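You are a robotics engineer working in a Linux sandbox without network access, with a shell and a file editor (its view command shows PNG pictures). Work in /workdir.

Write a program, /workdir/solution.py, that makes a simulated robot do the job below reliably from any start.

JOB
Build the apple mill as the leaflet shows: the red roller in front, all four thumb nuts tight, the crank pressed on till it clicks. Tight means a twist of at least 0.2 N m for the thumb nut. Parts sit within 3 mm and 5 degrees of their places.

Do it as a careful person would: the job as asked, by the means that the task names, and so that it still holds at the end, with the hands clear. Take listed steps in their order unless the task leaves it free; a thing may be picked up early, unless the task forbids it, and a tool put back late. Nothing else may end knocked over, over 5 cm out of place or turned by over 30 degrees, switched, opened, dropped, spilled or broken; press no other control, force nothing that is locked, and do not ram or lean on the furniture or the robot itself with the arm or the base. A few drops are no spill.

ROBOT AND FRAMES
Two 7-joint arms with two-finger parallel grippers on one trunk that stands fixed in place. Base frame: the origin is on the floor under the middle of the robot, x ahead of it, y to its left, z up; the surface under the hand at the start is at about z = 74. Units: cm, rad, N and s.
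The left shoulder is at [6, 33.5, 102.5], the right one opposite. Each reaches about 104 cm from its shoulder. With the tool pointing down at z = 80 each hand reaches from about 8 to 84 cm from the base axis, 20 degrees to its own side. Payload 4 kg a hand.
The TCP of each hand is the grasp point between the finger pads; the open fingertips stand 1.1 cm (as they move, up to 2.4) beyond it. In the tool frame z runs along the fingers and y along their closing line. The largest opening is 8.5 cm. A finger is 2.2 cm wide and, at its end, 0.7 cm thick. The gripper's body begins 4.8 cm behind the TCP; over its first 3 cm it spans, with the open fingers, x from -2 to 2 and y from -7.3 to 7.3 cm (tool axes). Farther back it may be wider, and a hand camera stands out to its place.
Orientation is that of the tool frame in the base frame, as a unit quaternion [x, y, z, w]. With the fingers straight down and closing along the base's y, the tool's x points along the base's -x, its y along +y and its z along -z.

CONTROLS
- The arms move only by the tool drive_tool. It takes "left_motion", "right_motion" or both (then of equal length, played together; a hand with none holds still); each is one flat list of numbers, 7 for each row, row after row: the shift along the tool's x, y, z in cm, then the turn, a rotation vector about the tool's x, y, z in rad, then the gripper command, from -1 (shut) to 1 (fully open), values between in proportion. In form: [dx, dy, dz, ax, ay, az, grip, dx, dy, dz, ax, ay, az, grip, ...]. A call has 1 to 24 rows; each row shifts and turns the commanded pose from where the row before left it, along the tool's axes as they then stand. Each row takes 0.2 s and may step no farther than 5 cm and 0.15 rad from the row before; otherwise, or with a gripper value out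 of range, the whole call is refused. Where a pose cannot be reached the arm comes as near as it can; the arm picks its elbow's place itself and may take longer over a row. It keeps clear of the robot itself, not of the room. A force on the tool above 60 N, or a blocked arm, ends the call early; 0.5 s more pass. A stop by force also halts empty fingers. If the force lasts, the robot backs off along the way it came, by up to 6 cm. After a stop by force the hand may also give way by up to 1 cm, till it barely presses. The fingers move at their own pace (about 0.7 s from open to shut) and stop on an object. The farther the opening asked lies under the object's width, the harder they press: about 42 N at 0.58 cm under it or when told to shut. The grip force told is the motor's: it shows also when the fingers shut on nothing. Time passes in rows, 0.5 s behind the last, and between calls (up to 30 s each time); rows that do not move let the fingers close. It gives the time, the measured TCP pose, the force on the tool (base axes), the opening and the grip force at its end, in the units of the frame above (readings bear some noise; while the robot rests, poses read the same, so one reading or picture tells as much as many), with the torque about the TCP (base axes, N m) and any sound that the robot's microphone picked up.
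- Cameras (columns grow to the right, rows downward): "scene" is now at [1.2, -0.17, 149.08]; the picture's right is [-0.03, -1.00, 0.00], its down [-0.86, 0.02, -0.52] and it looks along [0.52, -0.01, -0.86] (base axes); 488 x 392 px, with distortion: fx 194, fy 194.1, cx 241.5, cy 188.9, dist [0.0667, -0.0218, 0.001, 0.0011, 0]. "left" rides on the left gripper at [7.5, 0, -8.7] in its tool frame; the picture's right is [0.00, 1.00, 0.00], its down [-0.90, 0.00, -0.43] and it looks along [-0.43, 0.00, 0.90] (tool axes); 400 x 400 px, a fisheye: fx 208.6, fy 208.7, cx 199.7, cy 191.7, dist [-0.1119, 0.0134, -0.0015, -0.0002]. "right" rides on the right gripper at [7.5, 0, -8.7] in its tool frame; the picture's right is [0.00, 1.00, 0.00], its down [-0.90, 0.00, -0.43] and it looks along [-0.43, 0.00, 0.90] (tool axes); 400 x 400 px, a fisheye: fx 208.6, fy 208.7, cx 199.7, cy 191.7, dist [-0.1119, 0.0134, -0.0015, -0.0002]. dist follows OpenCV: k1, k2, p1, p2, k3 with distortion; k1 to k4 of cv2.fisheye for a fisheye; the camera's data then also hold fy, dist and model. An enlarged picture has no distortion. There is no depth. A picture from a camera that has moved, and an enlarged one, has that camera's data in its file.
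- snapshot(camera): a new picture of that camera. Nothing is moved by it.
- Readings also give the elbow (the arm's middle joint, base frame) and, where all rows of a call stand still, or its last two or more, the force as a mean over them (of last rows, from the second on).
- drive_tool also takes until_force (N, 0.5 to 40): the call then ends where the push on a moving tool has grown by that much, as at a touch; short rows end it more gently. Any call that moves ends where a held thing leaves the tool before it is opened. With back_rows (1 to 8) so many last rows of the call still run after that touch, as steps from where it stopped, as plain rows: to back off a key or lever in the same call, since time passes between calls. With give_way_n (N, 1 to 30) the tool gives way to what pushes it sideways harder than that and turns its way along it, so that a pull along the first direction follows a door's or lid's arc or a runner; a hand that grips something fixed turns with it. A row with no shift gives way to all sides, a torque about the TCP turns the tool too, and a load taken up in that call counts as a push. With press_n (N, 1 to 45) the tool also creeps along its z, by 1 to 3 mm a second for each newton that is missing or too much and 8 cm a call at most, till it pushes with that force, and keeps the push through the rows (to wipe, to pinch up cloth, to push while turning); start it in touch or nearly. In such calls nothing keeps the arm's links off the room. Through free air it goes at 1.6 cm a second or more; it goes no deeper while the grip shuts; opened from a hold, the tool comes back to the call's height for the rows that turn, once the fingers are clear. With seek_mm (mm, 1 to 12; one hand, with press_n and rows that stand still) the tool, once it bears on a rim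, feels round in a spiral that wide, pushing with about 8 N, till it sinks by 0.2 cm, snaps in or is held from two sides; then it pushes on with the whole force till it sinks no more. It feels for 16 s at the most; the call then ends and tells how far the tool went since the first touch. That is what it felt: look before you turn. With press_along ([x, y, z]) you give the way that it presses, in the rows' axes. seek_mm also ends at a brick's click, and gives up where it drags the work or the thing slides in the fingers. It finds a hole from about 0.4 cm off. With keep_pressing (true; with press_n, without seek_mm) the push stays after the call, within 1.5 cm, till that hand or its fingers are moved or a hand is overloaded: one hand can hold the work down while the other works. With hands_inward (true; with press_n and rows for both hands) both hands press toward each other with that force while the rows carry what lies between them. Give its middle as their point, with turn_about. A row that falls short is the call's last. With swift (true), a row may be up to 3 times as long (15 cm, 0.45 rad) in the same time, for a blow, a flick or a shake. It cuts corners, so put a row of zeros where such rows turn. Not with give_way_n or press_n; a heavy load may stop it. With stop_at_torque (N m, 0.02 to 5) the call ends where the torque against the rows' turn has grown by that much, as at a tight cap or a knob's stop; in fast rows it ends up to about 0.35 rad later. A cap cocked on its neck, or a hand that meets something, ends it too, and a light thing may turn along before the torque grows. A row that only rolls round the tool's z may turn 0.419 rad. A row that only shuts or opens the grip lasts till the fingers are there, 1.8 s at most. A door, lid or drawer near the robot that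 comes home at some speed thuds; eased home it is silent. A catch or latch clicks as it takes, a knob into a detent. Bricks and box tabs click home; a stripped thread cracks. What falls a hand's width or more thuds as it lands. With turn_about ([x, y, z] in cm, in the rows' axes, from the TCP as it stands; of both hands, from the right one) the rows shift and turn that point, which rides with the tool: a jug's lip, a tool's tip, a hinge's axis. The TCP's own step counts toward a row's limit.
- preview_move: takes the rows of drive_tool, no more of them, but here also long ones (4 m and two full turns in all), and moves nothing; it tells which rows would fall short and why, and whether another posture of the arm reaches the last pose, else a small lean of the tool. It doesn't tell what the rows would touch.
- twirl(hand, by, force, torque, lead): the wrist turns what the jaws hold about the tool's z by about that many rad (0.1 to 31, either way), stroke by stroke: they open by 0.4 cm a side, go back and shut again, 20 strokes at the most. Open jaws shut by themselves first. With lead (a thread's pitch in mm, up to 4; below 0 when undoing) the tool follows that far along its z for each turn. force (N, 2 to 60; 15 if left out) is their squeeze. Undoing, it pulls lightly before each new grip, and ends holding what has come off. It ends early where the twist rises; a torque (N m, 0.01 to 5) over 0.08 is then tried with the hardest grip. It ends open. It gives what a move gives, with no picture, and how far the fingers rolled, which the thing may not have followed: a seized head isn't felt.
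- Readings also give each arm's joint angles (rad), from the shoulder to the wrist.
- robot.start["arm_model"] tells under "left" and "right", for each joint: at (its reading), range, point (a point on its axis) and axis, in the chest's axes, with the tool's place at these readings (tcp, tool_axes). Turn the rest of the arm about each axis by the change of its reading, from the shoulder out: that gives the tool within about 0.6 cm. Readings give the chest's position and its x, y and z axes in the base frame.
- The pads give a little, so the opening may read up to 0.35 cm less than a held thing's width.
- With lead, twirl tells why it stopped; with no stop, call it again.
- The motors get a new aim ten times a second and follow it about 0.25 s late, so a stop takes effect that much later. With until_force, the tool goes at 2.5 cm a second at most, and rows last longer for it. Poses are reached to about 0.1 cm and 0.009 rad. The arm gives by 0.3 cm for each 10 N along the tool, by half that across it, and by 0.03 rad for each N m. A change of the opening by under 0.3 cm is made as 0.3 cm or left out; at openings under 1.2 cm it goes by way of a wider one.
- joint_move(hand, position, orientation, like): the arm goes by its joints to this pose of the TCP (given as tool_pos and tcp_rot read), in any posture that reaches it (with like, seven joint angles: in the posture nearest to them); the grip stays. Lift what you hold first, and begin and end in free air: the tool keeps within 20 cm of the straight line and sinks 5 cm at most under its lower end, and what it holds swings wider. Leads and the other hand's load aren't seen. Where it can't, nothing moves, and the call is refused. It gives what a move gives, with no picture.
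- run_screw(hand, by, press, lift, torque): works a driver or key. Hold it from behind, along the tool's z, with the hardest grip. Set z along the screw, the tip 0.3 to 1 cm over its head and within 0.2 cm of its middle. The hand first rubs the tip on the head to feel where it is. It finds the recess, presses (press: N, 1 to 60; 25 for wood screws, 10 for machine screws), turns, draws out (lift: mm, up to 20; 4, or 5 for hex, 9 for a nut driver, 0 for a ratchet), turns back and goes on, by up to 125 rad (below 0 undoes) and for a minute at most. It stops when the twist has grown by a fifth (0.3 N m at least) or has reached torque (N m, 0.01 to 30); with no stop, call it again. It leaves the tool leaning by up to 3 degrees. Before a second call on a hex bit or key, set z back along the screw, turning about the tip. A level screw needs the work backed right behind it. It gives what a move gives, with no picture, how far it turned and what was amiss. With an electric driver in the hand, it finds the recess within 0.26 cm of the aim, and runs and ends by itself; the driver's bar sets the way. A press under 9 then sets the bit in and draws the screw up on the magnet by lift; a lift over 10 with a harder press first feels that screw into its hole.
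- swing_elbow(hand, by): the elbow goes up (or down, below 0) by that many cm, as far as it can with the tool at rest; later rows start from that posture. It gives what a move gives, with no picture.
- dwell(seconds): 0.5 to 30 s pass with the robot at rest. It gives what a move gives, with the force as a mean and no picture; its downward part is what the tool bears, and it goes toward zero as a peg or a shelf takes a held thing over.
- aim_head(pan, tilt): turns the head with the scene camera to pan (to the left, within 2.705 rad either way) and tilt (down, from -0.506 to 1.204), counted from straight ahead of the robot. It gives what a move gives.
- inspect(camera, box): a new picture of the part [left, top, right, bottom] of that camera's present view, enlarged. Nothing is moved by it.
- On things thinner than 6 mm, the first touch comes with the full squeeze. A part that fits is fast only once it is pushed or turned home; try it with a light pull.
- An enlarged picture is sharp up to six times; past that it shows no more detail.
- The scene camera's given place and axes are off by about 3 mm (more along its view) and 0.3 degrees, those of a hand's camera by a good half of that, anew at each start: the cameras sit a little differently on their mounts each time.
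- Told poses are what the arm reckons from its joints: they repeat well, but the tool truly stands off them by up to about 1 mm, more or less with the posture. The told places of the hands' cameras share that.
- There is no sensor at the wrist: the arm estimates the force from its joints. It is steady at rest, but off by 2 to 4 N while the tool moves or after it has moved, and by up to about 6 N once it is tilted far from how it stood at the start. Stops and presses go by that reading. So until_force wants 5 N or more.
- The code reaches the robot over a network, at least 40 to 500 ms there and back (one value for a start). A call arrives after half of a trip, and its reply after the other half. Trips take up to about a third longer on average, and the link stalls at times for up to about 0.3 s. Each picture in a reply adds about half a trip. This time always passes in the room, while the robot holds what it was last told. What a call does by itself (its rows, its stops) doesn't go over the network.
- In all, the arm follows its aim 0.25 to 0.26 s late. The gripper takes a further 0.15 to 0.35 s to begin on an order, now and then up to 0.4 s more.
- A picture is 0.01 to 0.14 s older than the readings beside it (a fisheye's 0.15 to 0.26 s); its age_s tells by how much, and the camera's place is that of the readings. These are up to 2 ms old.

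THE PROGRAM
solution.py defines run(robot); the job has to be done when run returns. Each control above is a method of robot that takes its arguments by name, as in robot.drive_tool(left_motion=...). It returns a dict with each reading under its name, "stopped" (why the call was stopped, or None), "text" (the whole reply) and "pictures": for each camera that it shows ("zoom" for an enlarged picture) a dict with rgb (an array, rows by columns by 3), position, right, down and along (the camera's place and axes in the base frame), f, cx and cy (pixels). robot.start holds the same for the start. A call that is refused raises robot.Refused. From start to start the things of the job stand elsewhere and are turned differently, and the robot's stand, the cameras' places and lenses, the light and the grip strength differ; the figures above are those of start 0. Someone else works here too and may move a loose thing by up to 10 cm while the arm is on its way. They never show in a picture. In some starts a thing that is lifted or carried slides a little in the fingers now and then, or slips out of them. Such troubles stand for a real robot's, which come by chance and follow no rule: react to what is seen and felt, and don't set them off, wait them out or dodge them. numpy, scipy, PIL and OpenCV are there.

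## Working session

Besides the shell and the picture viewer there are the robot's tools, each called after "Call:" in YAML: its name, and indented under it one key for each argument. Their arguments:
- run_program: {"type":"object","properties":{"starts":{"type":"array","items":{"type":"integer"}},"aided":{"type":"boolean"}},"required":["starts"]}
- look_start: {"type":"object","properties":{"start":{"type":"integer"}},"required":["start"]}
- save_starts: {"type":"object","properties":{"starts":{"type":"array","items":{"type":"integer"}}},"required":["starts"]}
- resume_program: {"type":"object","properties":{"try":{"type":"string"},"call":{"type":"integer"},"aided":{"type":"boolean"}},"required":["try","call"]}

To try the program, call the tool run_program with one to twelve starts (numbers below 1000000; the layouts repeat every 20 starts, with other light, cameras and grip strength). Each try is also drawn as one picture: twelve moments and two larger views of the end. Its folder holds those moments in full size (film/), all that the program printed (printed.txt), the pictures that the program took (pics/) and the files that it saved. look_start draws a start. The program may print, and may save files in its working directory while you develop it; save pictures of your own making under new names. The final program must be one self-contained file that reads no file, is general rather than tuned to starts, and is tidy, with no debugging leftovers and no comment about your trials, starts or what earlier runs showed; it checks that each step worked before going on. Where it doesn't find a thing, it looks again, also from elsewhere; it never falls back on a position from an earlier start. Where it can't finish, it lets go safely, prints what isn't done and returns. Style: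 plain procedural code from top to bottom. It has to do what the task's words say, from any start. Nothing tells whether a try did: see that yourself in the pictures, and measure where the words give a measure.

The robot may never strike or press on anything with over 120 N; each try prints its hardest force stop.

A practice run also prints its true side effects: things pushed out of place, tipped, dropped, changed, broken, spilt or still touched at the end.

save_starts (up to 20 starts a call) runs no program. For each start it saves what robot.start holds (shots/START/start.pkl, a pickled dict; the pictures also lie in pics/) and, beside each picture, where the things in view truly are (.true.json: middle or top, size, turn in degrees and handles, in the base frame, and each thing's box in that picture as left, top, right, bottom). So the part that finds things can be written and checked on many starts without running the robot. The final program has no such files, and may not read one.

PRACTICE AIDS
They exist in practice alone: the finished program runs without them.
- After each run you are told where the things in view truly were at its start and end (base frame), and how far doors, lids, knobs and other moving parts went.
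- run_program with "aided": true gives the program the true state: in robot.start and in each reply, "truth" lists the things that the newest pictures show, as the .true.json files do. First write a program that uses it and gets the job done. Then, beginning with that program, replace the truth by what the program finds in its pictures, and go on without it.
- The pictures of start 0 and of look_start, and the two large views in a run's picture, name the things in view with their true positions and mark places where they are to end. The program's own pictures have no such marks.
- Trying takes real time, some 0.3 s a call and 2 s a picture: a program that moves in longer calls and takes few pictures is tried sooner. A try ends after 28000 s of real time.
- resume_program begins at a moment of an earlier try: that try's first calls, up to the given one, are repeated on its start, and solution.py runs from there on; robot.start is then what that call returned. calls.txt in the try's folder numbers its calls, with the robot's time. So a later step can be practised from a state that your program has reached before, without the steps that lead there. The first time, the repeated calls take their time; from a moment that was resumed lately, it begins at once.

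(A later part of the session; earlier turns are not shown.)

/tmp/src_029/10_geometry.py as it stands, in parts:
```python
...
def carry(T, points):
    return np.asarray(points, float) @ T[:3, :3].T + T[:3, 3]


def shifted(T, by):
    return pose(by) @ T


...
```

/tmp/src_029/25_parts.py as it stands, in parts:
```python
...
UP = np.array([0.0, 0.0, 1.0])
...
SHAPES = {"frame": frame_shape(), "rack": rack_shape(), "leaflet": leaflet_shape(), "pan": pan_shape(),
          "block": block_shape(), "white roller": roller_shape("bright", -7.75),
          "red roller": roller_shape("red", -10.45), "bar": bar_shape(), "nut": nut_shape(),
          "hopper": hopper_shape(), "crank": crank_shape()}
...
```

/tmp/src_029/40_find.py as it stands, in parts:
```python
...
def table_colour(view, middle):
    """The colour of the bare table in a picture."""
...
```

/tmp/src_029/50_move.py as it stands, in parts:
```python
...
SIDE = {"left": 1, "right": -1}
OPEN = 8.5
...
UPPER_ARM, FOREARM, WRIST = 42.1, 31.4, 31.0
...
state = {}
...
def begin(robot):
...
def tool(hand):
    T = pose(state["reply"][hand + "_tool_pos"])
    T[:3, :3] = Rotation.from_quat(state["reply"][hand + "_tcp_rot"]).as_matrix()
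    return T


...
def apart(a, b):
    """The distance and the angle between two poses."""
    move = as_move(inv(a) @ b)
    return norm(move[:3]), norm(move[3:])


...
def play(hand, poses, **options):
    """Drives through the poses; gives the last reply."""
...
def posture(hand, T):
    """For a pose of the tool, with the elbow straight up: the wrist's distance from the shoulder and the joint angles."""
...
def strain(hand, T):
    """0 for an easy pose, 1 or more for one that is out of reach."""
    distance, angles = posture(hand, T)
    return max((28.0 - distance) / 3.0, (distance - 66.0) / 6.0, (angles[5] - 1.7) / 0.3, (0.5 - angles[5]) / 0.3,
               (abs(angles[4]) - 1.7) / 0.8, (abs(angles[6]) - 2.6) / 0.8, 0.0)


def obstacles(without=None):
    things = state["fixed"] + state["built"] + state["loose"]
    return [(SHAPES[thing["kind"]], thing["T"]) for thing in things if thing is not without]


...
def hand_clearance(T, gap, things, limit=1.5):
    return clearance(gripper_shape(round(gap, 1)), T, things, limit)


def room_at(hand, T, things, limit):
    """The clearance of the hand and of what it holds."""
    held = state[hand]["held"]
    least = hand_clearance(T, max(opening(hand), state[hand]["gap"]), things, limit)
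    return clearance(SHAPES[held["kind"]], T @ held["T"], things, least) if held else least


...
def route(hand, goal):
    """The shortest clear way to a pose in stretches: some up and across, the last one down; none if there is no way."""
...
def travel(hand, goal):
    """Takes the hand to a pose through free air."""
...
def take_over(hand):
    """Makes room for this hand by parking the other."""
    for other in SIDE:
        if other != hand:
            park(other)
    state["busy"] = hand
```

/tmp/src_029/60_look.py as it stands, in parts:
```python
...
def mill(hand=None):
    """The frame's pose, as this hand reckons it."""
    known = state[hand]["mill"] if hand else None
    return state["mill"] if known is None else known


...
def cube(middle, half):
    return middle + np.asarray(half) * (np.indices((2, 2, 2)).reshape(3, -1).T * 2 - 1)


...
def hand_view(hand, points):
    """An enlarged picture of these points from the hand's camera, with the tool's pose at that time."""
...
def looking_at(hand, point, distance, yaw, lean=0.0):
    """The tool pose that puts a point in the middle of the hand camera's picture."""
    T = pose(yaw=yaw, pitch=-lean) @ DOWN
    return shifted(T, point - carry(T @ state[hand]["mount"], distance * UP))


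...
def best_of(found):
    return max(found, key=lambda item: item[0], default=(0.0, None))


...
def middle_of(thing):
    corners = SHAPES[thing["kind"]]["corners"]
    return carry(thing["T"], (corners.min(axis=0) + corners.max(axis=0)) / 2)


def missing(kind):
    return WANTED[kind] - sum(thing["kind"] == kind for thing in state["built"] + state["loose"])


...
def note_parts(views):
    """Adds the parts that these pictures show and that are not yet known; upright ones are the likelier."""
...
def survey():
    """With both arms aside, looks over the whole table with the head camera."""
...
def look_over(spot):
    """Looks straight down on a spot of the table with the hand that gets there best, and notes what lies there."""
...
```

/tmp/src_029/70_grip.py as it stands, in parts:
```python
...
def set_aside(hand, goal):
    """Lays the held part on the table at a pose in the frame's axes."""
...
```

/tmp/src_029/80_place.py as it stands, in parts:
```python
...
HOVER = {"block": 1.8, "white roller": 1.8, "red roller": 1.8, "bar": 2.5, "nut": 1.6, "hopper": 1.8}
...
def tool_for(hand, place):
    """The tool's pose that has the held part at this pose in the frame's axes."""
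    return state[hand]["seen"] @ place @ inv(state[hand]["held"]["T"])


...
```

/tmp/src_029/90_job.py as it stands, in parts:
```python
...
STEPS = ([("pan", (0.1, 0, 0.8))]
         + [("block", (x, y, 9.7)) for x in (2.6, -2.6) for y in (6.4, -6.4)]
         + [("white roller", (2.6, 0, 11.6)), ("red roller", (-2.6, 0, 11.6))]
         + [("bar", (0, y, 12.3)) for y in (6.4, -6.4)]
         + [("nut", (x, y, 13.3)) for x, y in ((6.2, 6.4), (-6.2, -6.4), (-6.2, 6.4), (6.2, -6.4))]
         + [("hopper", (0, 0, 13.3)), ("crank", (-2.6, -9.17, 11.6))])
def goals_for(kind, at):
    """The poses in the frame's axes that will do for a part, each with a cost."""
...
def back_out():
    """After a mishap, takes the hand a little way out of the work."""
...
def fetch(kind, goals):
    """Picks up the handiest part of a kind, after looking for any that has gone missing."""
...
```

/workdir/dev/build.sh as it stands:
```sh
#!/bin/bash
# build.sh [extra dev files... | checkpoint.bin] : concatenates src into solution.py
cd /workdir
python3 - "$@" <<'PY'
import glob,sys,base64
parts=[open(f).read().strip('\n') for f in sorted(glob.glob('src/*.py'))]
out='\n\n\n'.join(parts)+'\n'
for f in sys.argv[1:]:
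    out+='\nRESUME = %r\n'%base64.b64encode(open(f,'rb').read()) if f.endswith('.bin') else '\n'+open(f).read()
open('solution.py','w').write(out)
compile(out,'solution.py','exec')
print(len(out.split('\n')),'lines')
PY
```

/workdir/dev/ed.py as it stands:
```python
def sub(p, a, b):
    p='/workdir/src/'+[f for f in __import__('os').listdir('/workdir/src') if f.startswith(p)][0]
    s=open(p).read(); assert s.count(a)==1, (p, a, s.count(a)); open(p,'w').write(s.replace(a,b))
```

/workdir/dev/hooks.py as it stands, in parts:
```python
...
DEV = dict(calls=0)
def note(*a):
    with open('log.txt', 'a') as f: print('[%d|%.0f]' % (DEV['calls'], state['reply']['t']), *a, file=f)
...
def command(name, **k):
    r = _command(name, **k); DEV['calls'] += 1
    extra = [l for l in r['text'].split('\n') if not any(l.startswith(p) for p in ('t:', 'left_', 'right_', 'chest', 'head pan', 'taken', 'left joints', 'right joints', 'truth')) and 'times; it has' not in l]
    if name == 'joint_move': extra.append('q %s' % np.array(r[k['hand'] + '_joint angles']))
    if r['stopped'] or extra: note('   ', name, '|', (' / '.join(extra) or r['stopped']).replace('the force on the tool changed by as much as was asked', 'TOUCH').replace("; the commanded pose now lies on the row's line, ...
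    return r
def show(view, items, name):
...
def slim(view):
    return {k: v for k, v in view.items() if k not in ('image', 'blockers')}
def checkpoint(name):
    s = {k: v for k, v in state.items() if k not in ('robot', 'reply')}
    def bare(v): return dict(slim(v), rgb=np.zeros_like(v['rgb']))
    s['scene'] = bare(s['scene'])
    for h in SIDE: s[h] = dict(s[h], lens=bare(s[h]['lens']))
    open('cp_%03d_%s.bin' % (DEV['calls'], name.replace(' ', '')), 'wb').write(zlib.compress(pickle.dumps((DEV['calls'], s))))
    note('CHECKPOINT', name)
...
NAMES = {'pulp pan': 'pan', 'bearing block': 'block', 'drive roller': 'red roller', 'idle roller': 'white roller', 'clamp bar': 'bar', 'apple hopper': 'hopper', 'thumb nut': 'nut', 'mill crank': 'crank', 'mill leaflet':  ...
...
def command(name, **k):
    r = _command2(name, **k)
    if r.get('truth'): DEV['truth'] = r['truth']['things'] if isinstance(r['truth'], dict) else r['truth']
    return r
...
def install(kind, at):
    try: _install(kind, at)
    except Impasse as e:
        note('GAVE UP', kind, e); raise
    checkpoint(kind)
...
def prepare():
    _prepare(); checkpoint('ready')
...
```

```bash
cd /workdir && python3 - <<'PY'
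import sys; sys.path.insert(0,'dev')
from ed import sub
sub('60','''def look_over(spot):
    """Looks straight down on a spot of the table with the hand that gets there best, and notes what lies there."""
    options = []
    for hand in SIDE:
        for yaw in range(0, 360, 45):
            T = looking_at(hand, spot, 38, yaw, -20)
            cost = 3 * strain(hand, T) + 0.2 * apart(T, tool(hand))[1] + 0.5 * (hand != state["busy"])
            if strain(hand, T) < 1 and hand_clearance(T, OPEN, obstacles(), 2.0) >= 2.0:
                options.append((-cost, (hand, T)))
    if options:
        hand, T = best_of(options)[1]
        take_over(hand)
        state[hand]["gap"] = OPEN
        travel(hand, T)
        view = hand_view(hand, cube(spot, (18, 18, 0)))
        show(view, obstacles(), "over")
        note_parts([dict(view, middle=spot, half=(18, 18), table=table_colour(view, spot))])
''','''def view_of_spot(spot, half, yaws, leans):
    """A picture of a spot from the handiest of these ways, with the hand that gets there best; none if neither does."""
    options = []
    for hand, yaw, lean in product(SIDE, yaws, leans):
        T = looking_at(hand, spot, 38, yaw, lean)
        cost = 3 * strain(hand, T) + 0.2 * apart(T, tool(hand))[1] + 0.5 * (hand != state["busy"]) + abs(lean - leans[0]) / 20
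        if strain(hand, T) < 1 and hand_clearance(T, OPEN, obstacles(), 2.0) >= 2.0:
            options.append((-cost, (hand, T)))
    if not options:
        return []
    hand, T = best_of(options)[1]
    take_over(hand)
    state[hand]["gap"] = OPEN
    travel(hand, T)
    view = hand_view(hand, cube(spot, (half, half, 0)))
    show(view, obstacles(), "over")
    return [dict(view, middle=spot, half=(half, half), table=state[hand]["table"])]


def view_from_above(spot, half):
    return view_of_spot(spot, half, range(0, 360, 45), [-20])


def views_round(spot, half):
    """Pictures of a spot from above and from four sides."""
    return view_from_above(spot, half) + [view for yaw in (90, 180, 270, 0)
                                          for view in view_of_spot(spot, half, [yaw, yaw - 20, yaw + 20], [10, -5])]
''')
sub('60','''    look_over(near)
    if missing(kind) > 0:
        survey()''','''    note_parts(view_from_above(near, 18))
    if missing(kind) > 0:
        survey()''')
sub('60','''            look_over(spot)''','''            note_parts(view_from_above(spot, 18))''')
sub('50','''    distance, angles = posture(hand, T)
    return max((28.0 - distance) / 3.0, (distance - 66.0) / 6.0, (angles[5] - 1.7) / 0.3, (0.5 - angles[5]) / 0.3,
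               (abs(angles[4]) - 1.7) / 0.8, (abs(angles[6]) - 2.6) / 0.8, 0.0)''','''    distance, angles = posture(hand, T)
    from_other_arm = norm(T[:3, 3] - WRIST * T[:3, 2] - state[hand]["shoulder"] * [1, -1, 1])
    return max((28.0 - distance) / 3.0, (distance - 66.0) / 6.0, (angles[5] - 1.7) / 0.3, (0.5 - angles[5]) / 0.3,
               (abs(angles[4]) - 1.7) / 0.8, (abs(angles[6]) - 2.6) / 0.8, (28.0 - from_other_arm) / 10.0, 0.0)''')
sub('50','''    return all(strain(hand, T) < 1.08 and room_at(hand, T, things, 2.0) > room for T in poses)''',
'''    most = max(strain(hand, state[hand]["aim"]), 1.0) + 0.08
    return all(strain(hand, T) < most and room_at(hand, T, things, 2.0) > room for T in poses)''')
PY
grep -n "look_over" src/*; cat > dev/r2.py <<'E'
# data: drops parts over the mill and saves views with the truth
def drop_on_way(hand, goal, rng):
    arm = state[hand]
    poses = [T for part in route(hand, goal) for T in part]
    near = [i for i, T in enumerate(poses) if min(norm(carry(inv(mill()), T[:3, 3])[:2] - c) for c in ((0, 0), (-1, 18))) < 15]
    i = rng.choice(near) if near else len(poses) - 1
    kind = arm['held']['kind']; held = arm['held']
    if i > 2: play(hand, poses[:i - 2])
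    arm['held'] = None; arm['gap'] = held['width'] + 2
    play(hand, poses[max(i - 2, 0):i + 2])
    note('DROPPED', kind, carry(inv(mill()), poses[i][:3, 3]))
    return poses[i] @ held['T']
def sample(kind, at, rng):
    try:
        for _ in range(4):
            fetch(kind, goals_for(kind, at))
            hand = state['busy']; held = state[hand]['held']
            if not held['aside']: break
            set_aside(hand, held['goal'])
        state[hand]['seen'] = mill(hand)
        over = shifted(held['goal'], -2.2 * Y if kind == 'crank' else HOVER[kind] * UP)
        was = drop_on_way(hand, tool_for(hand, over), rng)
        command('dwell', seconds=2.0)
        spot = np.r_[was[:2, 3], state['table'] + 3]
        seen = {}
        def keep():
            for t in DEV.get('truth') or []:
                if NAMES.get(t['name']) == kind: seen[tuple(t['centre'])] = t
        wide = views_round(spot, 18)
        state['robot'].snapshot(camera='scene'); keep(); command('snapshot', camera='scene'); keep()
        known = [middle_of(t) for t in state['built'] + state['loose']] + DEV.setdefault('gone', [])
        new = [t for t in seen.values() if min(norm(np.array(t['centre']) - m) for m in known) > 1.0]
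        note('TRUTH', kind, [(carry(inv(mill()), t['centre']), t['yaw'], t['tilt']) for t in new])
        close = []
        if new:
            DEV['gone'].append(np.array(new[0]['centre']))
            close = views_round(np.array(new[0]['centre']) + rng.normal(0, 0.4, 3), SHAPES[kind]['size'].max() / 2 + 3)
        def pack(v): return dict(slim(v), gap=8.5)
        pickle.dump(dict(kind=kind, spot=spot, wide=[pack(v) for v in wide], close=[pack(v) for v in close], truth=new, gone=list(DEV['gone'])), open('sample_%03d_%s.smp' % (DEV['calls'], kind.replace(' ', '')), 'wb'))
        checkpoint('sample')
    except (Mishap, Impasse) as e:
        note('SAMPLE FAILED', kind, e)
        state['lost'] = None
        try: back_out()
        except Mishap: pass
        state[state['busy']]['held'] = None
def search(kind, near): note_parts(view_from_above(np.r_[near[:2], state['table']], 18))
def run(robot):
    begin(robot); prepare()
    rng = np.random.default_rng(int(abs(robot.start['left_tool_pos'][0]) * 1000))
    if rng.random() < 0.5:
        for step in STEPS[:2]: install(*step)
        for i in (2, 3, 4, 5, 6): sample(*STEPS[i], rng)
    else:
        for step in STEPS[:8]: install(*step)
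        for i in (8, 9, 10, 11, 14, 13): sample(*STEPS[i], rng)
E
dev/build.sh dev/hooks.py dev/r2.py
```

```text
1871 lines
```

Call:
run_program:
  starts: [0,1,2,3,4,5,6,7,8,9,10,11]
  aided: true

```text
start 0: the program ran to its end; ended at 741 s after 447 calls; force stops 0; side effects: none; picture: runs/030_start0/film.png
truly, at the start (base frame, cm): pulp pan middle [42.9, 48.1, 76.5], turned 82.0 degrees; bearing block middle [29.3, 6.8, 75.3], turned 75.0 degrees; bearing block middle [57.8, 21.9, 75.3], turned 111.0 degrees; bearing block middle [33.9, 18.7, 75.3], turned 157.0 degrees; bearing block middle [46.3, -10.2, 75.3], turned -137.0 degrees; drive roller middle [44.1, 24.1, 77.1], turned 180.0 degrees; idle roller middle [51.9, 25.5, 77.1], turned 0.0 degrees; clamp bar middle [35.1, 0.6, 75.0], turned -177.0 degrees; clamp bar middle [62.5, -20.5, 75.0], turned 86.0 degrees; apple hopper middle [47.2, -44.7, 78.8], turned -152.0 degrees; thumb nut middle [34.2, -11.1, 74.8], turned -112.0 degrees; thumb nut middle [31.8, -17.9, 74.8], turned -103.0 degrees; thumb nut middle [51.3, -16.1, 74.8], turned -105.0 degrees; thumb nut middle [28.5, -8.7, 74.8], turned -78.0 degrees; mill crank middle [44.7, -27.7, 75.1], turned -161.0 degrees; mill leaflet middle [73.5, 26.4, 87.3], turned -82.0 degrees
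truly, at the end (base frame, cm): pulp pan middle [46.8, 3.0, 77.3], turned -90.0 degrees; bearing block middle [29.1, 6.9, 75.3], turned 77.0 degrees; bearing block middle [51.6, 9.4, 85.0], turned 90.0 degrees; bearing block middle [31.9, 19.5, 74.8], turned 161.0 degrees; bearing block middle [46.0, -9.9, 75.3], turned -139.0 degrees; drive roller middle [50.2, 1.9, 85.5], turned 2.0 degrees; idle roller middle [52.0, 25.3, 77.1], turned 0.0 degrees; clamp bar middle [35.1, 0.6, 75.0], turned -177.0 degrees; clamp bar middle [62.5, -20.5, 75.0], turned 86.0 degrees; apple hopper middle [47.2, -44.7, 78.8], turned -152.0 degrees; thumb nut middle [34.2, -11.1, 74.8], turned -112.0 degrees; thumb nut middle [31.8, -17.9, 74.8], turned -103.0 degrees; thumb nut middle [51.3, -16.1, 74.8], turned -105.0 degrees; thumb nut middle [28.5, -8.7, 74.8], turned -78.0 degrees; mill crank middle [44.7, -27.7, 75.1], turned -161.0 degrees

start 1: the program ran to its end; ended at 886 s after 549 calls; force stops 0; side effects: none; picture: runs/030_start1/film.png
truly, at the start (base frame, cm): pulp pan middle [41.1, 37.7, 76.5], turned -156.0 degrees; bearing block middle [47.2, 4.4, 75.3], turned 123.0 degrees; bearing block middle [26.1, -4.1, 75.3], turned -102.0 degrees; bearing block middle [32.6, -15.7, 75.3], turned 112.0 degrees; bearing block middle [27.6, 17.9, 75.3], turned 65.0 degrees; drive roller middle [39.1, 14.2, 77.1], turned -180.0 degrees; idle roller middle [46.9, 15.5, 77.1], turned 0.0 degrees; clamp bar middle [60.7, -13.5, 75.0], turned -158.0 degrees; clamp bar middle [45.6, -24.7, 75.0], turned -87.0 degrees; apple hopper middle [56.4, -41.2, 78.8], turned -2.0 degrees; thumb nut middle [40.7, -30.4, 74.8], turned -79.0 degrees; thumb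 nut middle [26.4, -27.3, 74.8], turned -60.0 degrees; thumb nut middle [31.1, -20.8, 74.8], turned -56.0 degrees; thumb nut middle [33.2, -30.8, 74.8], turned 119.0 degrees; mill crank middle [40.0, -43.8, 75.1], turned -53.0 degrees; mill leaflet middle [65.3, 17.9, 87.3], turned -91.0 degrees
truly, at the end (base frame, cm): pulp pan middle [41.8, -7.0, 77.3], turned -90.0 degrees; bearing block middle [40.5, -14.4, 86.3], turned 150.0 degrees; bearing block middle [46.6, -0.6, 85.0], turned -91.0 degrees; bearing block middle [32.6, -15.6, 75.3], turned 112.0 degrees; bearing block middle [34.3, 32.4, 74.8], turned 56.0 degrees; drive roller middle [39.7, 14.3, 77.7], turned -168.0 degrees; idle roller middle [45.8, -6.7, 86.5], turned 20.0 degrees; clamp bar middle [60.7, -13.5, 75.0], turned -158.0 degrees; clamp bar middle [45.6, -24.7, 75.0], turned -87.0 degrees; apple hopper middle [56.4, -41.2, 78.8], turned -2.0 degrees; thumb nut middle [40.7, -30.4, 74.8], turned -79.0 degrees; thumb nut middle [26.4, -27.3, 74.8], turned -60.0 degrees; thumb nut middle [31.1, -20.8, 74.8], turned -56.0 degrees; thumb nut middle [33.2, -30.8, 74.8], turned 119.0 degrees; mill crank middle [40.0, -43.8, 75.1], turned -53.0 degrees; mill leaflet middle [65.3, 17.9, 87.3], turned -91.0 degrees

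start 2: the program ran to its end; ended at 1186 s after 761 calls; force stops 0; side effects: ml hopper was dropped, not set down; ml bar0 was dropped, not set down; ml crank was dropped, not set down; picture: runs/030_start2/film.png
truly, at the start (base frame, cm): pulp pan middle [42.8, 39.3, 76.5], turned -75.0 degrees; bearing block middle [53.2, 9.9, 75.3], turned -57.0 degrees; bearing block middle [26.4, 1.6, 75.3], turned 125.0 degrees; bearing block middle [52.4, 28.0, 75.3], turned 122.0 degrees; bearing block middle [27.7, 7.7, 75.3], turned 140.0 degrees; drive roller middle [39.1, 14.1, 77.1], turned 180.0 degrees; idle roller middle [46.9, 15.5, 77.1], turned 0.0 degrees; clamp bar middle [53.5, -21.9, 75.0], turned -88.0 degrees; clamp bar middle [48.9, -38.5, 75.0], turned -25.0 degrees; apple hopper middle [67.9, -40.8, 78.8], turned 141.0 degrees; thumb nut middle [40.2, -26.4, 74.8], turned -119.0 degrees; thumb nut middle [28.6, -25.6, 74.8], turned -117.0 degrees; thumb nut middle [46.4, -28.2, 74.8], turned -85.0 degrees; thumb nut middle [34.9, -24.1, 74.8], turned -107.0 degrees; mill crank middle [32.5, -36.4, 75.1], turned -35.0 degrees; mill leaflet middle [69.6, 4.0, 87.3], turned -92.0 degrees
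truly, at the end (base frame, cm): pulp pan middle [41.8, -6.9, 77.3], turned -90.0 degrees; bearing block middle [46.6, -13.4, 85.0], turned -90.0 degrees; bearing block middle [41.4, -0.6, 85.0], turned 90.0 degrees; bearing block middle [46.6, -0.6, 85.0], turned 90.0 degrees; bearing block middle [41.4, -13.4, 85.0], turned 90.0 degrees; drive roller middle [41.4, -8.3, 85.6], turned 0.0 degrees; idle roller middle [46.6, -6.7, 85.6], turned 0.0 degrees; clamp bar middle [50.4, -19.7, 75.0], turned -82.0 degrees; clamp bar middle [44.0, -0.5, 87.4], turned -90.0 degrees; apple hopper middle [68.3, -35.9, 78.8], turned -52.0 degrees; thumb nut middle [32.1, -20.7, 75.1], turned -155.0 degrees; thumb nut middle [28.6, -25.6, 74.8], turned -117.0 degrees; thumb nut middle [47.2, -32.6, 75.2], turned -141.0 degrees; thumb nut middle [24.6, -15.7, 74.8], turned -79.0 degrees; mill crank middle [34.3, -19.6, 75.2], turned -21.0 degrees

start 3: the program ran to its end; ended at 705 s after 442 calls; force stops 0; side effects: none; picture: runs/030_start3/film.png
truly, at the start (base frame, cm): pulp pan middle [43.1, 35.7, 76.5], turned 157.0 degrees; bearing block middle [28.5, 11.9, 75.3], turned 134.0 degrees; bearing block middle [28.3, 24.1, 75.3], turned -135.0 degrees; bearing block middle [33.5, 15.0, 75.3], turned -107.0 degrees; bearing block middle [32.1, 28.7, 75.3], turned -77.0 degrees; drive roller middle [39.1, 9.2, 77.1], turned -180.0 degrees; idle roller middle [46.9, 10.5, 77.1], turned 0.0 degrees; clamp bar middle [49.6, -28.5, 75.0], turned -87.0 degrees; clamp bar middle [54.8, -18.0, 75.0], turned -7.0 degrees; apple hopper middle [53.8, -44.1, 78.8], turned 51.0 degrees; thumb nut middle [26.1, -27.7, 74.8], turned -93.0 degrees; thumb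 nut middle [32.7, -40.4, 74.8], turned -119.0 degrees; thumb nut middle [28.0, -18.5, 74.8], turned -65.0 degrees; thumb nut middle [36.7, -29.8, 74.8], turned -68.0 degrees; mill crank middle [30.8, -54.0, 75.1], turned 72.0 degrees; mill leaflet middle [64.9, 12.6, 87.3], turned -90.0 degrees
truly, at the end (base frame, cm): pulp pan middle [41.8, -12.0, 77.3], turned -90.0 degrees; bearing block middle [34.9, 4.8, 75.2], turned -109.0 degrees; bearing block middle [27.3, 18.4, 74.8], turned -143.0 degrees; bearing block middle [46.7, -5.5, 85.0], turned -90.0 degrees; bearing block middle [32.2, 28.8, 75.3], turned -77.0 degrees; drive roller middle [47.0, -13.3, 86.6], turned 104.0 degrees; idle roller middle [54.1, 3.9, 76.3], turned -179.0 degrees; clamp bar middle [49.6, -28.5, 75.0], turned -87.0 degrees; clamp bar middle [54.8, -18.0, 75.0], turned -7.0 degrees; apple hopper middle [53.8, -44.1, 78.8], turned 51.0 degrees; thumb nut middle [26.1, -27.7, 74.8], turned -93.0 degrees; thumb nut middle [32.7, -40.4, 74.8], turned -119.0 degrees; thumb nut middle [28.0, -18.5, 74.8], turned -65.0 degrees; thumb nut middle [36.7, -29.8, 74.8], turned -68.0 degrees; mill crank middle [30.8, -54.0, 75.1], turned 72.0 degrees; nutrient tin middle [39.0, 81.0, 74.9], turned -98.0 degrees

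start 4: the program ran to its end; ended at 935 s after 540 calls; force stops 0; side effects: none; picture: runs/030_start4/film.png
truly, at the start (base frame, cm): pulp pan middle [37.0, 48.2, 76.5], turned -134.0 degrees; bearing block middle [24.3, 14.6, 75.3], turned -83.0 degrees; bearing block middle [54.9, 14.6, 75.3], turned -20.0 degrees; bearing block middle [55.0, 20.9, 75.3], turned 173.0 degrees; bearing block middle [27.5, 2.9, 75.3], turned -174.0 degrees; drive roller middle [39.1, 19.2, 77.1], turned -180.0 degrees; idle roller middle [46.9, 20.5, 77.1], turned 0.0 degrees; clamp bar middle [46.0, -32.8, 75.0], turned -83.0 degrees; clamp bar middle [65.2, -16.0, 75.0], turned 106.0 degrees; apple hopper middle [49.0, -47.1, 78.8], turned 171.0 degrees; thumb nut middle [39.0, -26.0, 74.8], turned -111.0 degrees; thumb nut middle [22.9, -9.4, 74.8], turned -75.0 degrees; thumb nut middle [30.9, -12.9, 74.8], turned -89.0 degrees; thumb nut middle [26.6, -20.3, 74.8], turned -104.0 degrees; mill crank middle [29.2, -39.7, 75.1], turned 64.0 degrees; mill leaflet middle [68.1, 14.7, 87.3], turned -90.0 degrees
truly, at the end (base frame, cm): pulp pan middle [41.7, -1.9, 77.3], turned -90.0 degrees; bearing block middle [40.9, -13.3, 75.2], turned 94.0 degrees; bearing block middle [49.0, 1.3, 76.0], turned 176.0 degrees; bearing block middle [46.6, 4.4, 85.0], turned 90.0 degrees; bearing block middle [48.7, -2.1, 76.5], turned 52.0 degrees; drive roller middle [44.4, 9.7, 76.3], turned 90.0 degrees; idle roller middle [42.0, -3.2, 79.7], turned 93.0 degrees; clamp bar middle [46.0, -32.8, 75.0], turned -83.0 degrees; clamp bar middle [65.2, -16.0, 75.0], turned 106.0 degrees; apple hopper middle [49.0, -47.1, 78.8], turned 171.0 degrees; thumb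 nut middle [39.0, -26.0, 74.8], turned -111.0 degrees; thumb nut middle [22.9, -9.4, 74.8], turned -75.0 degrees; thumb nut middle [30.9, -12.9, 74.8], turned -89.0 degrees; thumb nut middle [26.6, -20.3, 74.8], turned -104.0 degrees; mill crank middle [29.2, -39.7, 75.1], turned 64.0 degrees; mill leaflet middle [68.1, 14.7, 87.3], turned -90.0 degrees

start 5: the program ran to its end; ended at 1244 s after 745 calls; force stops 0; side effects: ml nut0 on the floor; picture: runs/030_start5/film.png
truly, at the start (base frame, cm): pulp pan middle [49.3, 36.9, 76.5], turned -158.0 degrees; bearing block middle [30.7, 29.9, 75.3], turned 22.0 degrees; bearing block middle [33.0, 9.9, 75.3], turned -86.0 degrees; bearing block middle [60.4, -2.0, 75.3], turned -149.0 degrees; bearing block middle [59.7, -20.0, 75.3], turned 67.0 degrees; drive roller middle [44.1, 9.2, 77.1], turned -180.0 degrees; idle roller middle [51.9, 10.5, 77.1], turned 0.0 degrees; clamp bar middle [32.9, -4.9, 75.0], turned -15.0 degrees; clamp bar middle [61.7, -31.0, 75.0], turned 78.0 degrees; apple hopper middle [60.7, -49.5, 78.8], turned -5.0 degrees; thumb nut middle [30.8, -25.3, 74.8], turned 53.0 degrees; thumb nut middle [37.1, -38.7, 74.8], turned -93.0 degrees; thumb nut middle [47.8, -32.2, 74.8], turned -72.0 degrees; thumb nut middle [45.1, -39.1, 74.8], turned -83.0 degrees; mill crank middle [37.2, -57.0, 75.1], turned -161.0 degrees; mill leaflet middle [75.5, 10.4, 87.3], turned -87.0 degrees
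truly, at the end (base frame, cm):

start 6: the program ran to its end; ended at 909 s after 528 calls; force stops 0; side effects: ml block2 was dropped, not set down; ml block3 was dropped, not set down; ml block0 was dropped, not set down; picture: runs/030_start6/film.png
truly, at the start (base frame, cm): pulp pan middle [50.4, 48.9, 76.5], turned 158.0 degrees; bearing block middle [65.7, 32.5, 75.3], turned -164.0 degrees; bearing block middle [62.3, 38.8, 75.3], turned -8.0 degrees; bearing block middle [35.0, 8.1, 75.3], turned 175.0 degrees; bearing block middle [38.3, 22.2, 75.3], turned -160.0 degrees; drive roller middle [49.1, 24.2, 77.1], turned -180.0 degrees; idle roller middle [56.9, 25.5, 77.1], turned 0.0 degrees; clamp bar middle [67.6, 20.9, 75.0], turned -178.0 degrees; clamp bar middle [71.4, -14.4, 75.0], turned 137.0 degrees; apple hopper middle [77.6, -34.4, 78.8], turned -111.0 degrees; thumb nut middle [34.8, -5.1, 74.8], turned -59.0 degrees; thumb nut middle [37.2, -19.1, 74.8], turned 133.0 degrees; thumb nut middle [50.8, -14.3, 74.8], turned -99.0 degrees; thumb nut middle [43.1, -10.2, 74.8], turned 2.0 degrees; mill crank middle [42.3, -34.8, 77.0], turned -111.0 degrees; mill leaflet middle [80.9, 15.0, 87.3], turned -90.0 degrees
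truly, at the end (base frame, cm): pulp pan middle [51.8, 3.0, 77.3], turned -90.0 degrees; bearing block middle [57.9, -27.0, 75.3], turned 144.0 degrees; bearing block middle [56.6, 9.4, 85.0], turned -90.0 degrees; bearing block middle [57.6, 4.4, 76.0], turned -140.0 degrees; bearing block middle [42.4, 5.3, 75.3], turned -178.0 degrees; drive roller middle [55.6, 1.6, 85.5], turned -175.0 degrees; idle roller middle [56.9, 25.5, 77.1], turned 0.0 degrees; clamp bar middle [67.6, 20.9, 75.0], turned -178.0 degrees; clamp bar middle [71.4, -14.4, 75.0], turned 137.0 degrees; apple hopper middle [77.6, -34.4, 78.8], turned -111.0 degrees; thumb nut middle [34.8, -5.1, 74.8], turned -59.0 degrees; thumb nut middle [37.2, -19.1, 74.8], turned 133.0 degrees; thumb nut middle [50.8, -14.3, 74.8], turned -99.0 degrees; thumb nut middle [43.1, -10.2, 74.8], turned 2.0 degrees; mill crank middle [42.3, -34.8, 77.0], turned -111.0 degrees

start 7: the program ran to its end; ended at 1112 s after 710 calls; force stops 0; side effects: ml nut1 on the floor; picture: runs/030_start7/film.png
truly, at the start (base frame, cm): pulp pan middle [53.6, 37.0, 76.5], turned 146.0 degrees; bearing block middle [58.9, 14.1, 75.3], turned -162.0 degrees; bearing block middle [28.6, 7.8, 75.3], turned 127.0 degrees; bearing block middle [35.9, -1.4, 75.3], turned -107.0 degrees; bearing block middle [36.4, -11.8, 75.3], turned -155.0 degrees; drive roller middle [44.1, 14.2, 77.1], turned -180.0 degrees; idle roller middle [51.9, 15.5, 77.1], turned 0.0 degrees; clamp bar middle [59.8, -15.3, 75.0], turned -15.0 degrees; clamp bar middle [62.0, -28.0, 75.0], turned -104.0 degrees; apple hopper middle [56.2, -45.4, 78.8], turned -115.0 degrees; thumb nut middle [28.7, -20.9, 74.8], turned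 -106.0 degrees; thumb nut middle [39.7, -35.3, 74.8], turned -60.0 degrees; thumb nut middle [44.1, -22.5, 74.8], turned 34.0 degrees; thumb nut middle [33.1, -29.8, 74.8], turned -75.0 degrees; mill crank middle [27.7, -34.6, 77.0], turned -92.0 degrees; mill leaflet middle [75.1, 17.8, 87.3], turned -94.0 degrees
truly, at the end (base frame, cm): pulp pan middle [46.8, -7.1, 77.3], turned -90.0 degrees; bearing block middle [51.6, -0.6, 85.0], turned -90.0 degrees; bearing block middle [51.6, -13.3, 85.0], turned 90.0 degrees; bearing block middle [46.4, -0.6, 85.0], turned -91.0 degrees; bearing block middle [46.4, -13.4, 85.0], turned -90.0 degrees; drive roller middle [46.4, -8.2, 85.6], turned 0.0 degrees; idle roller middle [51.6, -6.7, 85.6], turned 0.0 degrees; clamp bar middle [62.7, -15.3, 75.0], turned -6.0 degrees; clamp bar middle [49.0, -0.5, 87.4], turned -90.0 degrees; apple hopper middle [54.5, -44.6, 78.8], turned 100.0 degrees; thumb nut middle [31.4, -12.7, 74.8], turned -172.0 degrees; thumb nut middle [36.9, 1.2, 0.8], turned -173.0 degrees; thumb nut middle [47.7, -34.7, 74.8], turned -2.0 degrees; thumb nut middle [33.1, -29.8, 74.8], turned -75.0 degrees; mill crank middle [38.6, -21.7, 75.1], turned -3.0 degrees

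start 8: the program ran to its end; ended at 898 s after 542 calls; force stops 0; side effects: none; picture: runs/030_start8/film.png
truly, at the start (base frame, cm): pulp pan middle [54.2, 40.8, 76.5], turned 104.0 degrees; bearing block middle [34.8, -1.9, 75.3], turned 55.0 degrees; bearing block middle [41.3, 7.9, 75.3], turned -50.0 degrees; bearing block middle [43.0, 2.2, 75.3], turned -122.0 degrees; bearing block middle [33.9, 29.1, 75.3], turned -132.0 degrees; drive roller middle [49.1, 14.2, 77.1], turned -180.0 degrees; idle roller middle [56.9, 15.5, 77.1], turned 0.0 degrees; clamp bar middle [39.9, -11.8, 75.0], turned -144.0 degrees; clamp bar middle [68.3, -20.7, 75.0], turned -87.0 degrees; apple hopper middle [59.2, -36.2, 78.8], turned 108.0 degrees; thumb nut middle [34.6, -21.6, 74.8], turned -89.0 degrees; thumb nut middle [38.1, -26.9, 74.8], turned 28.0 degrees; thumb nut middle [49.3, -23.3, 74.8], turned -104.0 degrees; thumb nut middle [43.8, -28.0, 74.8], turned -85.0 degrees; mill crank middle [41.6, -36.5, 75.1], turned -157.0 degrees
truly, at the end (base frame, cm): pulp pan middle [51.8, -6.9, 77.3], turned -90.0 degrees; bearing block middle [56.6, -0.6, 85.0], turned 92.0 degrees; bearing block middle [41.5, 8.1, 75.3], turned -51.0 degrees; bearing block middle [36.6, -1.6, 75.2], turned 131.0 degrees; bearing block middle [51.3, -4.4, 76.0], turned -21.0 degrees; drive roller middle [52.0, -8.1, 85.5], turned -178.0 degrees; idle roller middle [57.3, -7.6, 86.7], turned -98.0 degrees; clamp bar middle [39.9, -11.8, 75.0], turned -144.0 degrees; clamp bar middle [68.3, -20.7, 75.0], turned -87.0 degrees; apple hopper middle [59.2, -36.2, 78.8], turned 108.0 degrees; thumb nut middle [34.6, -21.6, 74.8], turned -89.0 degrees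; thumb nut middle [38.1, -26.9, 74.8], turned 28.0 degrees; thumb nut middle [49.3, -23.3, 74.8], turned -104.0 degrees; thumb nut middle [43.8, -28.0, 74.8], turned -85.0 degrees; mill crank middle [41.6, -36.5, 75.1], turned -157.0 degrees

start 9: the program ran to its end; ended at 951 s after 535 calls; force stops 0; side effects: ml drive was dropped, not set down; ml block0 was dropped, not set down; ml block2 was dropped, not set down; ml block3 was dropped, not set down; picture: runs/030_start9/film.png
truly, at the start (base frame, cm): pulp pan middle [46.9, 41.4, 76.5], turned 54.0 degrees; bearing block middle [36.6, -4.4, 75.3], turned -40.0 degrees; bearing block middle [62.3, 36.0, 75.3], turned 2.0 degrees; bearing block middle [36.3, 20.2, 75.3], turned 27.0 degrees; bearing block middle [37.6, -11.9, 75.3], turned -3.0 degrees; drive roller middle [49.1, 19.2, 77.1], turned -180.0 degrees; idle roller middle [56.9, 20.5, 77.1], turned 0.0 degrees; clamp bar middle [58.0, -15.5, 75.0], turned -74.0 degrees; clamp bar middle [61.4, -24.5, 75.0], turned -66.0 degrees; apple hopper middle [63.2, -43.5, 78.8], turned 115.0 degrees; thumb nut middle [33.5, -10.6, 74.8], turned -108.0 degrees; thumb nut middle [35.4, -25.4, 74.8], turned -89.0 degrees; thumb nut middle [40.7, -17.3, 74.8], turned -42.0 degrees; thumb nut middle [47.2, -24.6, 74.8], turned -57.0 degrees; mill crank middle [44.0, -43.7, 75.1], turned -97.0 degrees; mill leaflet middle [79.8, 21.9, 87.3], turned -87.0 degrees
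truly, at the end (base frame, cm): pulp pan middle [51.9, -2.0, 77.3], turned -90.0 degrees; bearing block middle [41.4, -7.4, 74.8], turned -46.0 degrees; bearing block middle [56.6, 4.4, 85.0], turned 92.0 degrees; bearing block middle [50.0, 9.4, 75.6], turned 0.0 degrees; bearing block middle [36.1, -15.0, 74.8], turned -161.0 degrees; drive roller middle [49.4, 17.9, 78.7], turned -48.0 degrees; idle roller middle [56.8, -1.9, 85.5], turned 4.0 degrees; clamp bar middle [58.0, -15.5, 75.0], turned -74.0 degrees; clamp bar middle [61.4, -24.5, 75.0], turned -66.0 degrees; apple hopper middle [63.2, -43.5, 78.8], turned 115.0 degrees; thumb nut middle [33.5, -10.6, 74.8], turned -108.0 degrees; thumb nut middle [35.4, -25.4, 74.8], turned -89.0 degrees; thumb nut middle [40.7, -17.3, 74.8], turned -42.0 degrees; thumb nut middle [47.2, -24.6, 74.8], turned -57.0 degrees; mill crank middle [44.0, -43.7, 75.1], turned -97.0 degrees

start 10: the program ran to its end; ended at 1282 s after 734 calls; force stops 0; side effects: ml nut1 on the floor; ml nut0 is still touched; picture: runs/030_start10/film.png
truly, at the start (base frame, cm): pulp pan middle [45.4, 52.0, 76.5], turned -41.0 degrees; bearing block middle [32.8, 36.8, 75.3], turned -98.0 degrees; bearing block middle [25.7, 7.7, 75.3], turned 143.0 degrees; bearing block middle [28.4, 25.1, 75.3], turned -145.0 degrees; bearing block middle [30.9, 13.2, 75.3], turned 40.0 degrees; drive roller middle [39.1, 24.1, 77.1], turned 180.0 degrees; idle roller middle [46.9, 25.5, 77.1], turned 0.0 degrees; clamp bar middle [58.4, -8.4, 75.0], turned -55.0 degrees; clamp bar middle [47.3, -19.8, 75.0], turned -96.0 degrees; apple hopper middle [68.3, -33.4, 78.8], turned -83.0 degrees; thumb nut middle [24.0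, -4.2, 74.8], turned 2.0 degrees; thumb nut middle [27.0, -11.9, 74.8], turned -99.0 degrees; thumb nut middle [43.1, -12.5, 74.8], turned 137.0 degrees; thumb nut middle [33.4, -22.7, 74.8], turned -113.0 degrees; mill crank middle [41.8, -31.0, 75.1], turned 77.0 degrees; mill leaflet middle [67.4, 27.0, 87.3], turned -93.0 degrees
truly, at the end (base frame, cm): pulp pan middle [41.8, 3.0, 77.3], turned -90.0 degrees; bearing block middle [46.6, 9.4, 85.0], turned -90.0 degrees; bearing block middle [41.4, -3.4, 85.0], turned 90.0 degrees; bearing block middle [46.6, -3.4, 85.0], turned -90.0 degrees; bearing block middle [41.4, 9.4, 85.0], turned 90.0 degrees; drive roller middle [41.4, 1.5, 85.6], turned 0.0 degrees; idle roller middle [46.6, 3.0, 85.6], turned 0.0 degrees; clamp bar middle [60.1, -30.6, 75.0], turned -33.0 degrees; clamp bar middle [43.9, 9.3, 87.4], turned -90.0 degrees; apple hopper middle [59.0, -42.5, 79.4], turned 123.0 degrees; thumb nut middle [7.6, -5.0, 74.8], turned 15.0 degrees; thumb nut middle [20.0, -14.3, 0.8], turned -118.0 degrees; thumb nut middle [31.2, -12.3, 75.2], turned -161.0 degrees; thumb nut middle [33.4, -22.7, 74.8], turned -113.0 degrees; mill crank middle [42.4, -13.6, 75.1], turned 115.0 degrees

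start 11: the program ran to its end; ended at 1107 s after 555 calls; force stops 0; side effects: none; picture: runs/030_start11/film.png
truly, at the start (base frame, cm): pulp pan middle [44.7, 49.3, 76.5], turned 179.0 degrees; bearing block middle [31.8, -6.4, 75.3], turned 25.0 degrees; bearing block middle [23.4, 6.4, 75.3], turned -89.0 degrees; bearing block middle [55.2, 27.8, 75.3], turned 33.0 degrees; bearing block middle [52.6, 35.9, 75.3], turned 56.0 degrees; drive roller middle [39.1, 24.1, 77.1], turned 180.0 degrees; idle roller middle [46.9, 25.5, 77.1], turned 0.0 degrees; clamp bar middle [54.4, -12.9, 75.0], turned -87.0 degrees; clamp bar middle [54.0, -18.6, 75.0], turned -79.0 degrees; apple hopper middle [48.4, -34.4, 78.8], turned -25.0 degrees; thumb nut middle [22.5, 0.0, 74.8], turned -161.0 degrees; thumb nut middle [24.8, -9.4, 74.8], turned -103.0 degrees; thumb nut middle [40.0, -13.7, 74.8], turned -93.0 degrees; thumb nut middle [35.6, -15.5, 74.8], turned -98.0 degrees; mill crank middle [31.0, -25.2, 75.1], turned -172.0 degrees; mill leaflet middle [69.1, 25.3, 87.3], turned -93.0 degrees
truly, at the end (base frame, cm): pulp pan middle [41.8, 2.9, 77.3], turned -90.0 degrees; bearing block middle [41.4, -3.4, 85.0], turned 90.0 degrees; bearing block middle [41.4, 9.4, 85.0], turned -90.0 degrees; bearing block middle [46.6, -3.4, 85.0], turned 90.0 degrees; bearing block middle [46.6, 9.4, 85.0], turned 91.0 degrees; drive roller middle [41.4, 1.9, 85.6], turned 0.0 degrees; idle roller middle [46.6, 3.2, 85.6], turned 0.0 degrees; clamp bar middle [40.4, -13.3, 75.2], turned 103.0 degrees; clamp bar middle [44.0, 9.4, 87.4], turned -90.0 degrees; apple hopper middle [54.7, -24.8, 78.8], turned 125.0 degrees; thumb nut middle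 [22.5, 0.0, 74.8], turned -161.0 degrees; thumb nut middle [24.8, -9.4, 74.8], turned -103.0 degrees; thumb nut middle [37.7, -12.7, 75.0], turned -65.0 degrees; thumb nut middle [35.5, -15.5, 74.9], turned -98.0 degrees; mill crank middle [39.7, -14.9, 75.4], turned 98.0 degrees
```

```bash
cd /workdir && for d in runs/030_start*; do grep -E "DROPPED|TRUTH|SAMPLE" $d/log.txt | sed 's/array//g; s/^\[\([0-9]*\)|[0-9]*\]/\1/' | awk -v d=${d#runs/030_start} '/DROPPED/{$1="";$2="";p=$0;next} {print d, $0, "<-" p}' | sed 's/  */ /g' | cut -c1-150; done
```

```text
0 144 SAMPLE FAILED block the block slipped out of the fingers <-
0 188 TRUTH block [(([-19.84, 3.97, 1.33]), 77.0, 0), (([-17.04, 16.57, 0.84]), 161.0, 90)] <- block [-12.64 13.23 15.78]
0 257 TRUTH block [(([-17.04, 16.57, 0.84]), 161.0, 90), (([ -2.94, -12.83, 1.34]), -139.0, 0)] <- block [ -2.25 -13.55 17.08]
0 334 TRUTH white roller [(([ 3.06, 22.37, 3.14]), 0.0, 90)] <- white roller [ 2.93 22.47 11.29]
0 405 TRUTH red roller [(([ 1.26, -1.03, 11.54]), 2.0, 90)] <- red roller [-3.39 0.04 14.19]
1 212 TRUTH block [(([-9.59, 39.44, 0.83]), 56.0, 90)] <- block [-14.28 21.49 20.21]
1 288 TRUTH block [(([-11.41, -8.56, 1.33]), 112.0, 0)] <- block [-7.65 -1.24 20.87]
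1 379 TRUTH block [(([-3.51, -7.38, 12.33]), 150.0, 0)] <- block [-2.56 -6.41 15.47]
1 443 TRUTH white roller [(([ 1.81, 0.31, 12.53]), 20.0, 100)] <- white roller [ 2.52 0.02 14.69]
1 516 TRUTH red roller [(([-4.24, 21.32, 3.73]), -168.0, 86)] <- red roller [-4.87 22.52 16.25]
10 355 TRUTH bar [(([ 15.92, -33.71, 1.04]), -33.0, 0)] <- bar [ 0. -6.47 21.27]
10 422 TRUTH nut [(([-12.89, -15.28, 1.23]), -161.0, 90)] <- nut [ 2.69 -4.68 19.81]
10 498 TRUTH nut [(([-36.46, -7.87, 0.82]), 15.0, 0)] <- nut [-6.21 -6.41 17.77]
10 526 SAMPLE FAILED nut the arm found no way <- nut [-6.21 -6.41 17.77]
10 568 TRUTH nut [(([-24.08, -17.23, -73.17]), -118.0, 0)] <- nut [-6.2 6.4 17.78]
10 629 TRUTH crank [(([ 3.01, -14.65, 1.13]), 175.0, 90)] <- crank [ -2.66 -14.25 16.58]
10 698 TRUTH hopper [(([ 14.77, -45.6 , 5.44]), 123.0, 175)] <- hopper [ 4.89 -7.39 27.06]
11 336 TRUTH bar [(([ -3.47, -15.36, 1.43]), 94.0, 169)] <- bar [ 0.01 -6.41 18.34]
11 370 SAMPLE FAILED nut the nut is not where it was <- bar [ 0.01 -6.41 18.34]
11 375 SAMPLE FAILED nut the nut is not where it was <- bar [ 0.01 -6.41 18.34]
11 380 SAMPLE FAILED nut the nut is not where it was <- bar [ 0.01 -6.41 18.34]
11 449 TRUTH crank [(([ -3.77, -17.66, 1.43]), 90.0, 135)] <- crank [ -2.5 -11.07 29.73]
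11 524 TRUTH hopper [(([ 10.74, -27.74, 4.83]), 125.0, 180)] <- hopper [ 0.05 0.05 31.14]
2 343 TRUTH bar [(([ 5.3 , -12.12, 1.47]), -78.0, 23)] <- bar [ 2.45 -8.47 20.09]
2 413 TRUTH nut [(([ 3.3 , -25.62, 1.28]), -141.0, 90)] <- nut [ 3.5 -13.31 19.38]
2 484 TRUTH nut [(([ -4.3 , -14.11, 0.87]), -108.0, 0)] <- nut [-5.47 -9.61 18.78]
2 561 TRUTH nut [(([-19.3 , -8.71, 0.86]), -79.0, 180)] <- nut [-6.23 6.41 20.78]
2 660 TRUTH crank [(([ -9.6 , -12.61, 1.27]), -21.0, 98)] <- crank [ -2.53 -14.35 24.2 ]
2 728 TRUTH hopper [(([ 24.39, -28.92, 4.88]), -52.0, 180)] <- hopper [ 2.52 -3.32 27.46]
3 185 TRUTH block [(([-9.1 , 16.76, 1.19]), -109.0, 90)] <- block [-10.95 16.22 20.3 ]
3 258 TRUTH block [(([-16.72, 30.34, 0.79]), -143.0, 90)] <- block [-10.81 24.91 12.99]
3 296 SAMPLE FAILED block the block slipped out of the fingers <- block [-10.81 24.91 12.99]
3 338 TRUTH white roller [(([10.1 , 15.89, 2.3 ]), -179.0, 90)] <- white roller [ 2.72 11.24 18.9 ]
3 412 TRUTH red roller [(([ 3.03, -1.32, 12.6 ]), 104.0, 86)] <- red roller [-3.38 -0. 14.17]
4 193 TRUTH block [(([4.57, 2.92, 1.98]), 122.0, 90)] <- block [ 2.54 -6.39 15.41]
4 272 TRUTH block [(([4.37, 0.72, 2.98]), 89.0, 122)] <- block [-3.89 6.27 21.28]
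4 348 TRUTH block [(([ -3.1 , -11.4 , 1.18]), 94.0, 70)] <- block [-2.05 -6.41 15.6 ]
4 422 TRUTH white roller [(([-2.02, -1.29, 5.68]), 93.0, 122)] <- white roller [ 2.6 0. 17.54]
4 507 TRUTH red roller [(([ 0.34, 11.61, 2.27]), 90.0, 90)] <- red roller [-4.51 14.72 18.43]
5 397 TRUTH bar [(([-20.83, -9.87, 0.98]), 42.0, 0)] <- bar [-1.66 -5.12 21.04]
5 472 TRUTH nut [(([ 1.86, -12.5 , -72.82]), 20.0, 90), (([21.58, -5.94, 1.37]), -14.0, 146)] <- nut [ 6.14 6.32 20.69]
5 517 TRUTH nut [(([ -1.35, -20.2 , 0.78]), -72.0, 0), (([21.58, -5.94, 1.37]), -14.0, 146)] <- nut [-6.28 -6.47 20.79]
5 557 SAMPLE FAILED nut the nut is not where it was <- nut [-6.28 -6.47 20.79]
5 636 TRUTH crank [(([-11.99, -44.98, 1.08]), -161.0, 90)] <- crank [ -2.65 -14.24 26.98]
5 709 TRUTH hopper [(([ 11.52, -37.52, 4.77]), -5.0, 0)] <- hopper [ 3.09 -10.27 26.69]
6 187 TRUTH block [(([ 3.85, -30.05, 1.38]), 144.0, 180)] <- block [ 2.55 -6.39 21.35]
6 278 TRUTH block [(([3.62, 1.35, 2.08]), -140.0, 90)] <- block [-5.42 6.2 22.72]
6 358 TRUTH block [(([-11.58, 2.29, 1.37]), -178.0, 180)] <- block [-13.76 15.11 20.32]
6 425 TRUTH white roller [(([ 2.96, 22.45, 3.17]), 0.0, 90)] <- white roller [ 2.97 22.44 17.26]
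6 491 TRUTH red roller [(([ 1.61, -1.44, 11.58]), -175.0, 90)] <- red roller [-3.44 -0.01 14.24]
7 340 TRUTH bar [(([13.73, -8.27, 1.06]), -6.0, 0)] <- bar [10.27 -8.33 19.91]
7 426 TRUTH nut [(([-17.57, -5.69, 0.85]), -172.0, 180)] <- nut [-10.34 -6.34 19.6 ]
7 495 TRUTH nut [(([ -1.25, -27.68, 0.85]), -2.0, 0)] <- nut [-6.26 -6.43 20.85]
7 564 TRUTH nut [(([-12.06, 8.22, -73.15]), -173.0, 0)] <- nut [-6.63 2.03 20.25]
7 606 TRUTH crank [(([-10.36, -14.69, 1.15]), -3.0, 90)] <- crank [ -2.67 -14.22 12.61]
7 675 TRUTH hopper [(([ 5.56, -37.57, 4.85]), 100.0, 180)] <- hopper [ 0.74 -4.27 27.5 ]
8 179 TRUTH block [(([-12.4 , 15.05, 1.23]), -51.0, 0)] <- block [-12.67 14.82 19.86]
8 260 TRUTH block [(([-2.59, 2.56, 1.94]), -21.0, 90)] <- block [-3.17 6.39 18.53]
8 348 TRUTH block [(([-17.29, 5.35, 1.13]), 131.0, 90)] <- block [-7.23 1.55 20.76]
8 423 TRUTH white roller [(([ 2.81, -0.73, 12.64]), -41.0, 82)] <- white roller [ 2.7 -0.56 14.4 ]
8 504 TRUTH red roller [(([-1.89, -1.14, 11.44]), -178.0, 90)] <- red roller [-3.39 -0.08 14.19]
9 176 TRUTH block [(([-12.62, -5.47, 0.79]), -46.0, 90)] <- block [-5.96 -4.82 20.73]
9 253 TRUTH block [(([-3.8 , 12.22, 1.69]), 2.0, 52)] <- block [-2.6 6.31 15.36]
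9 330 TRUTH block [(([-17.93, -13.07, 0.79]), -161.0, 90)] <- block [-8.86 -7.98 20.75]
9 417 TRUTH white roller [(([ 2.78, 0.02, 11.49]), 4.0, 90)] <- white roller [ 2.6 -0.02 14.55]
9 502 TRUTH red roller [(([-4.59, 19.82, 4.69]), -48.0, 69)] <- red roller [-4.24 11.23 20.23]
```

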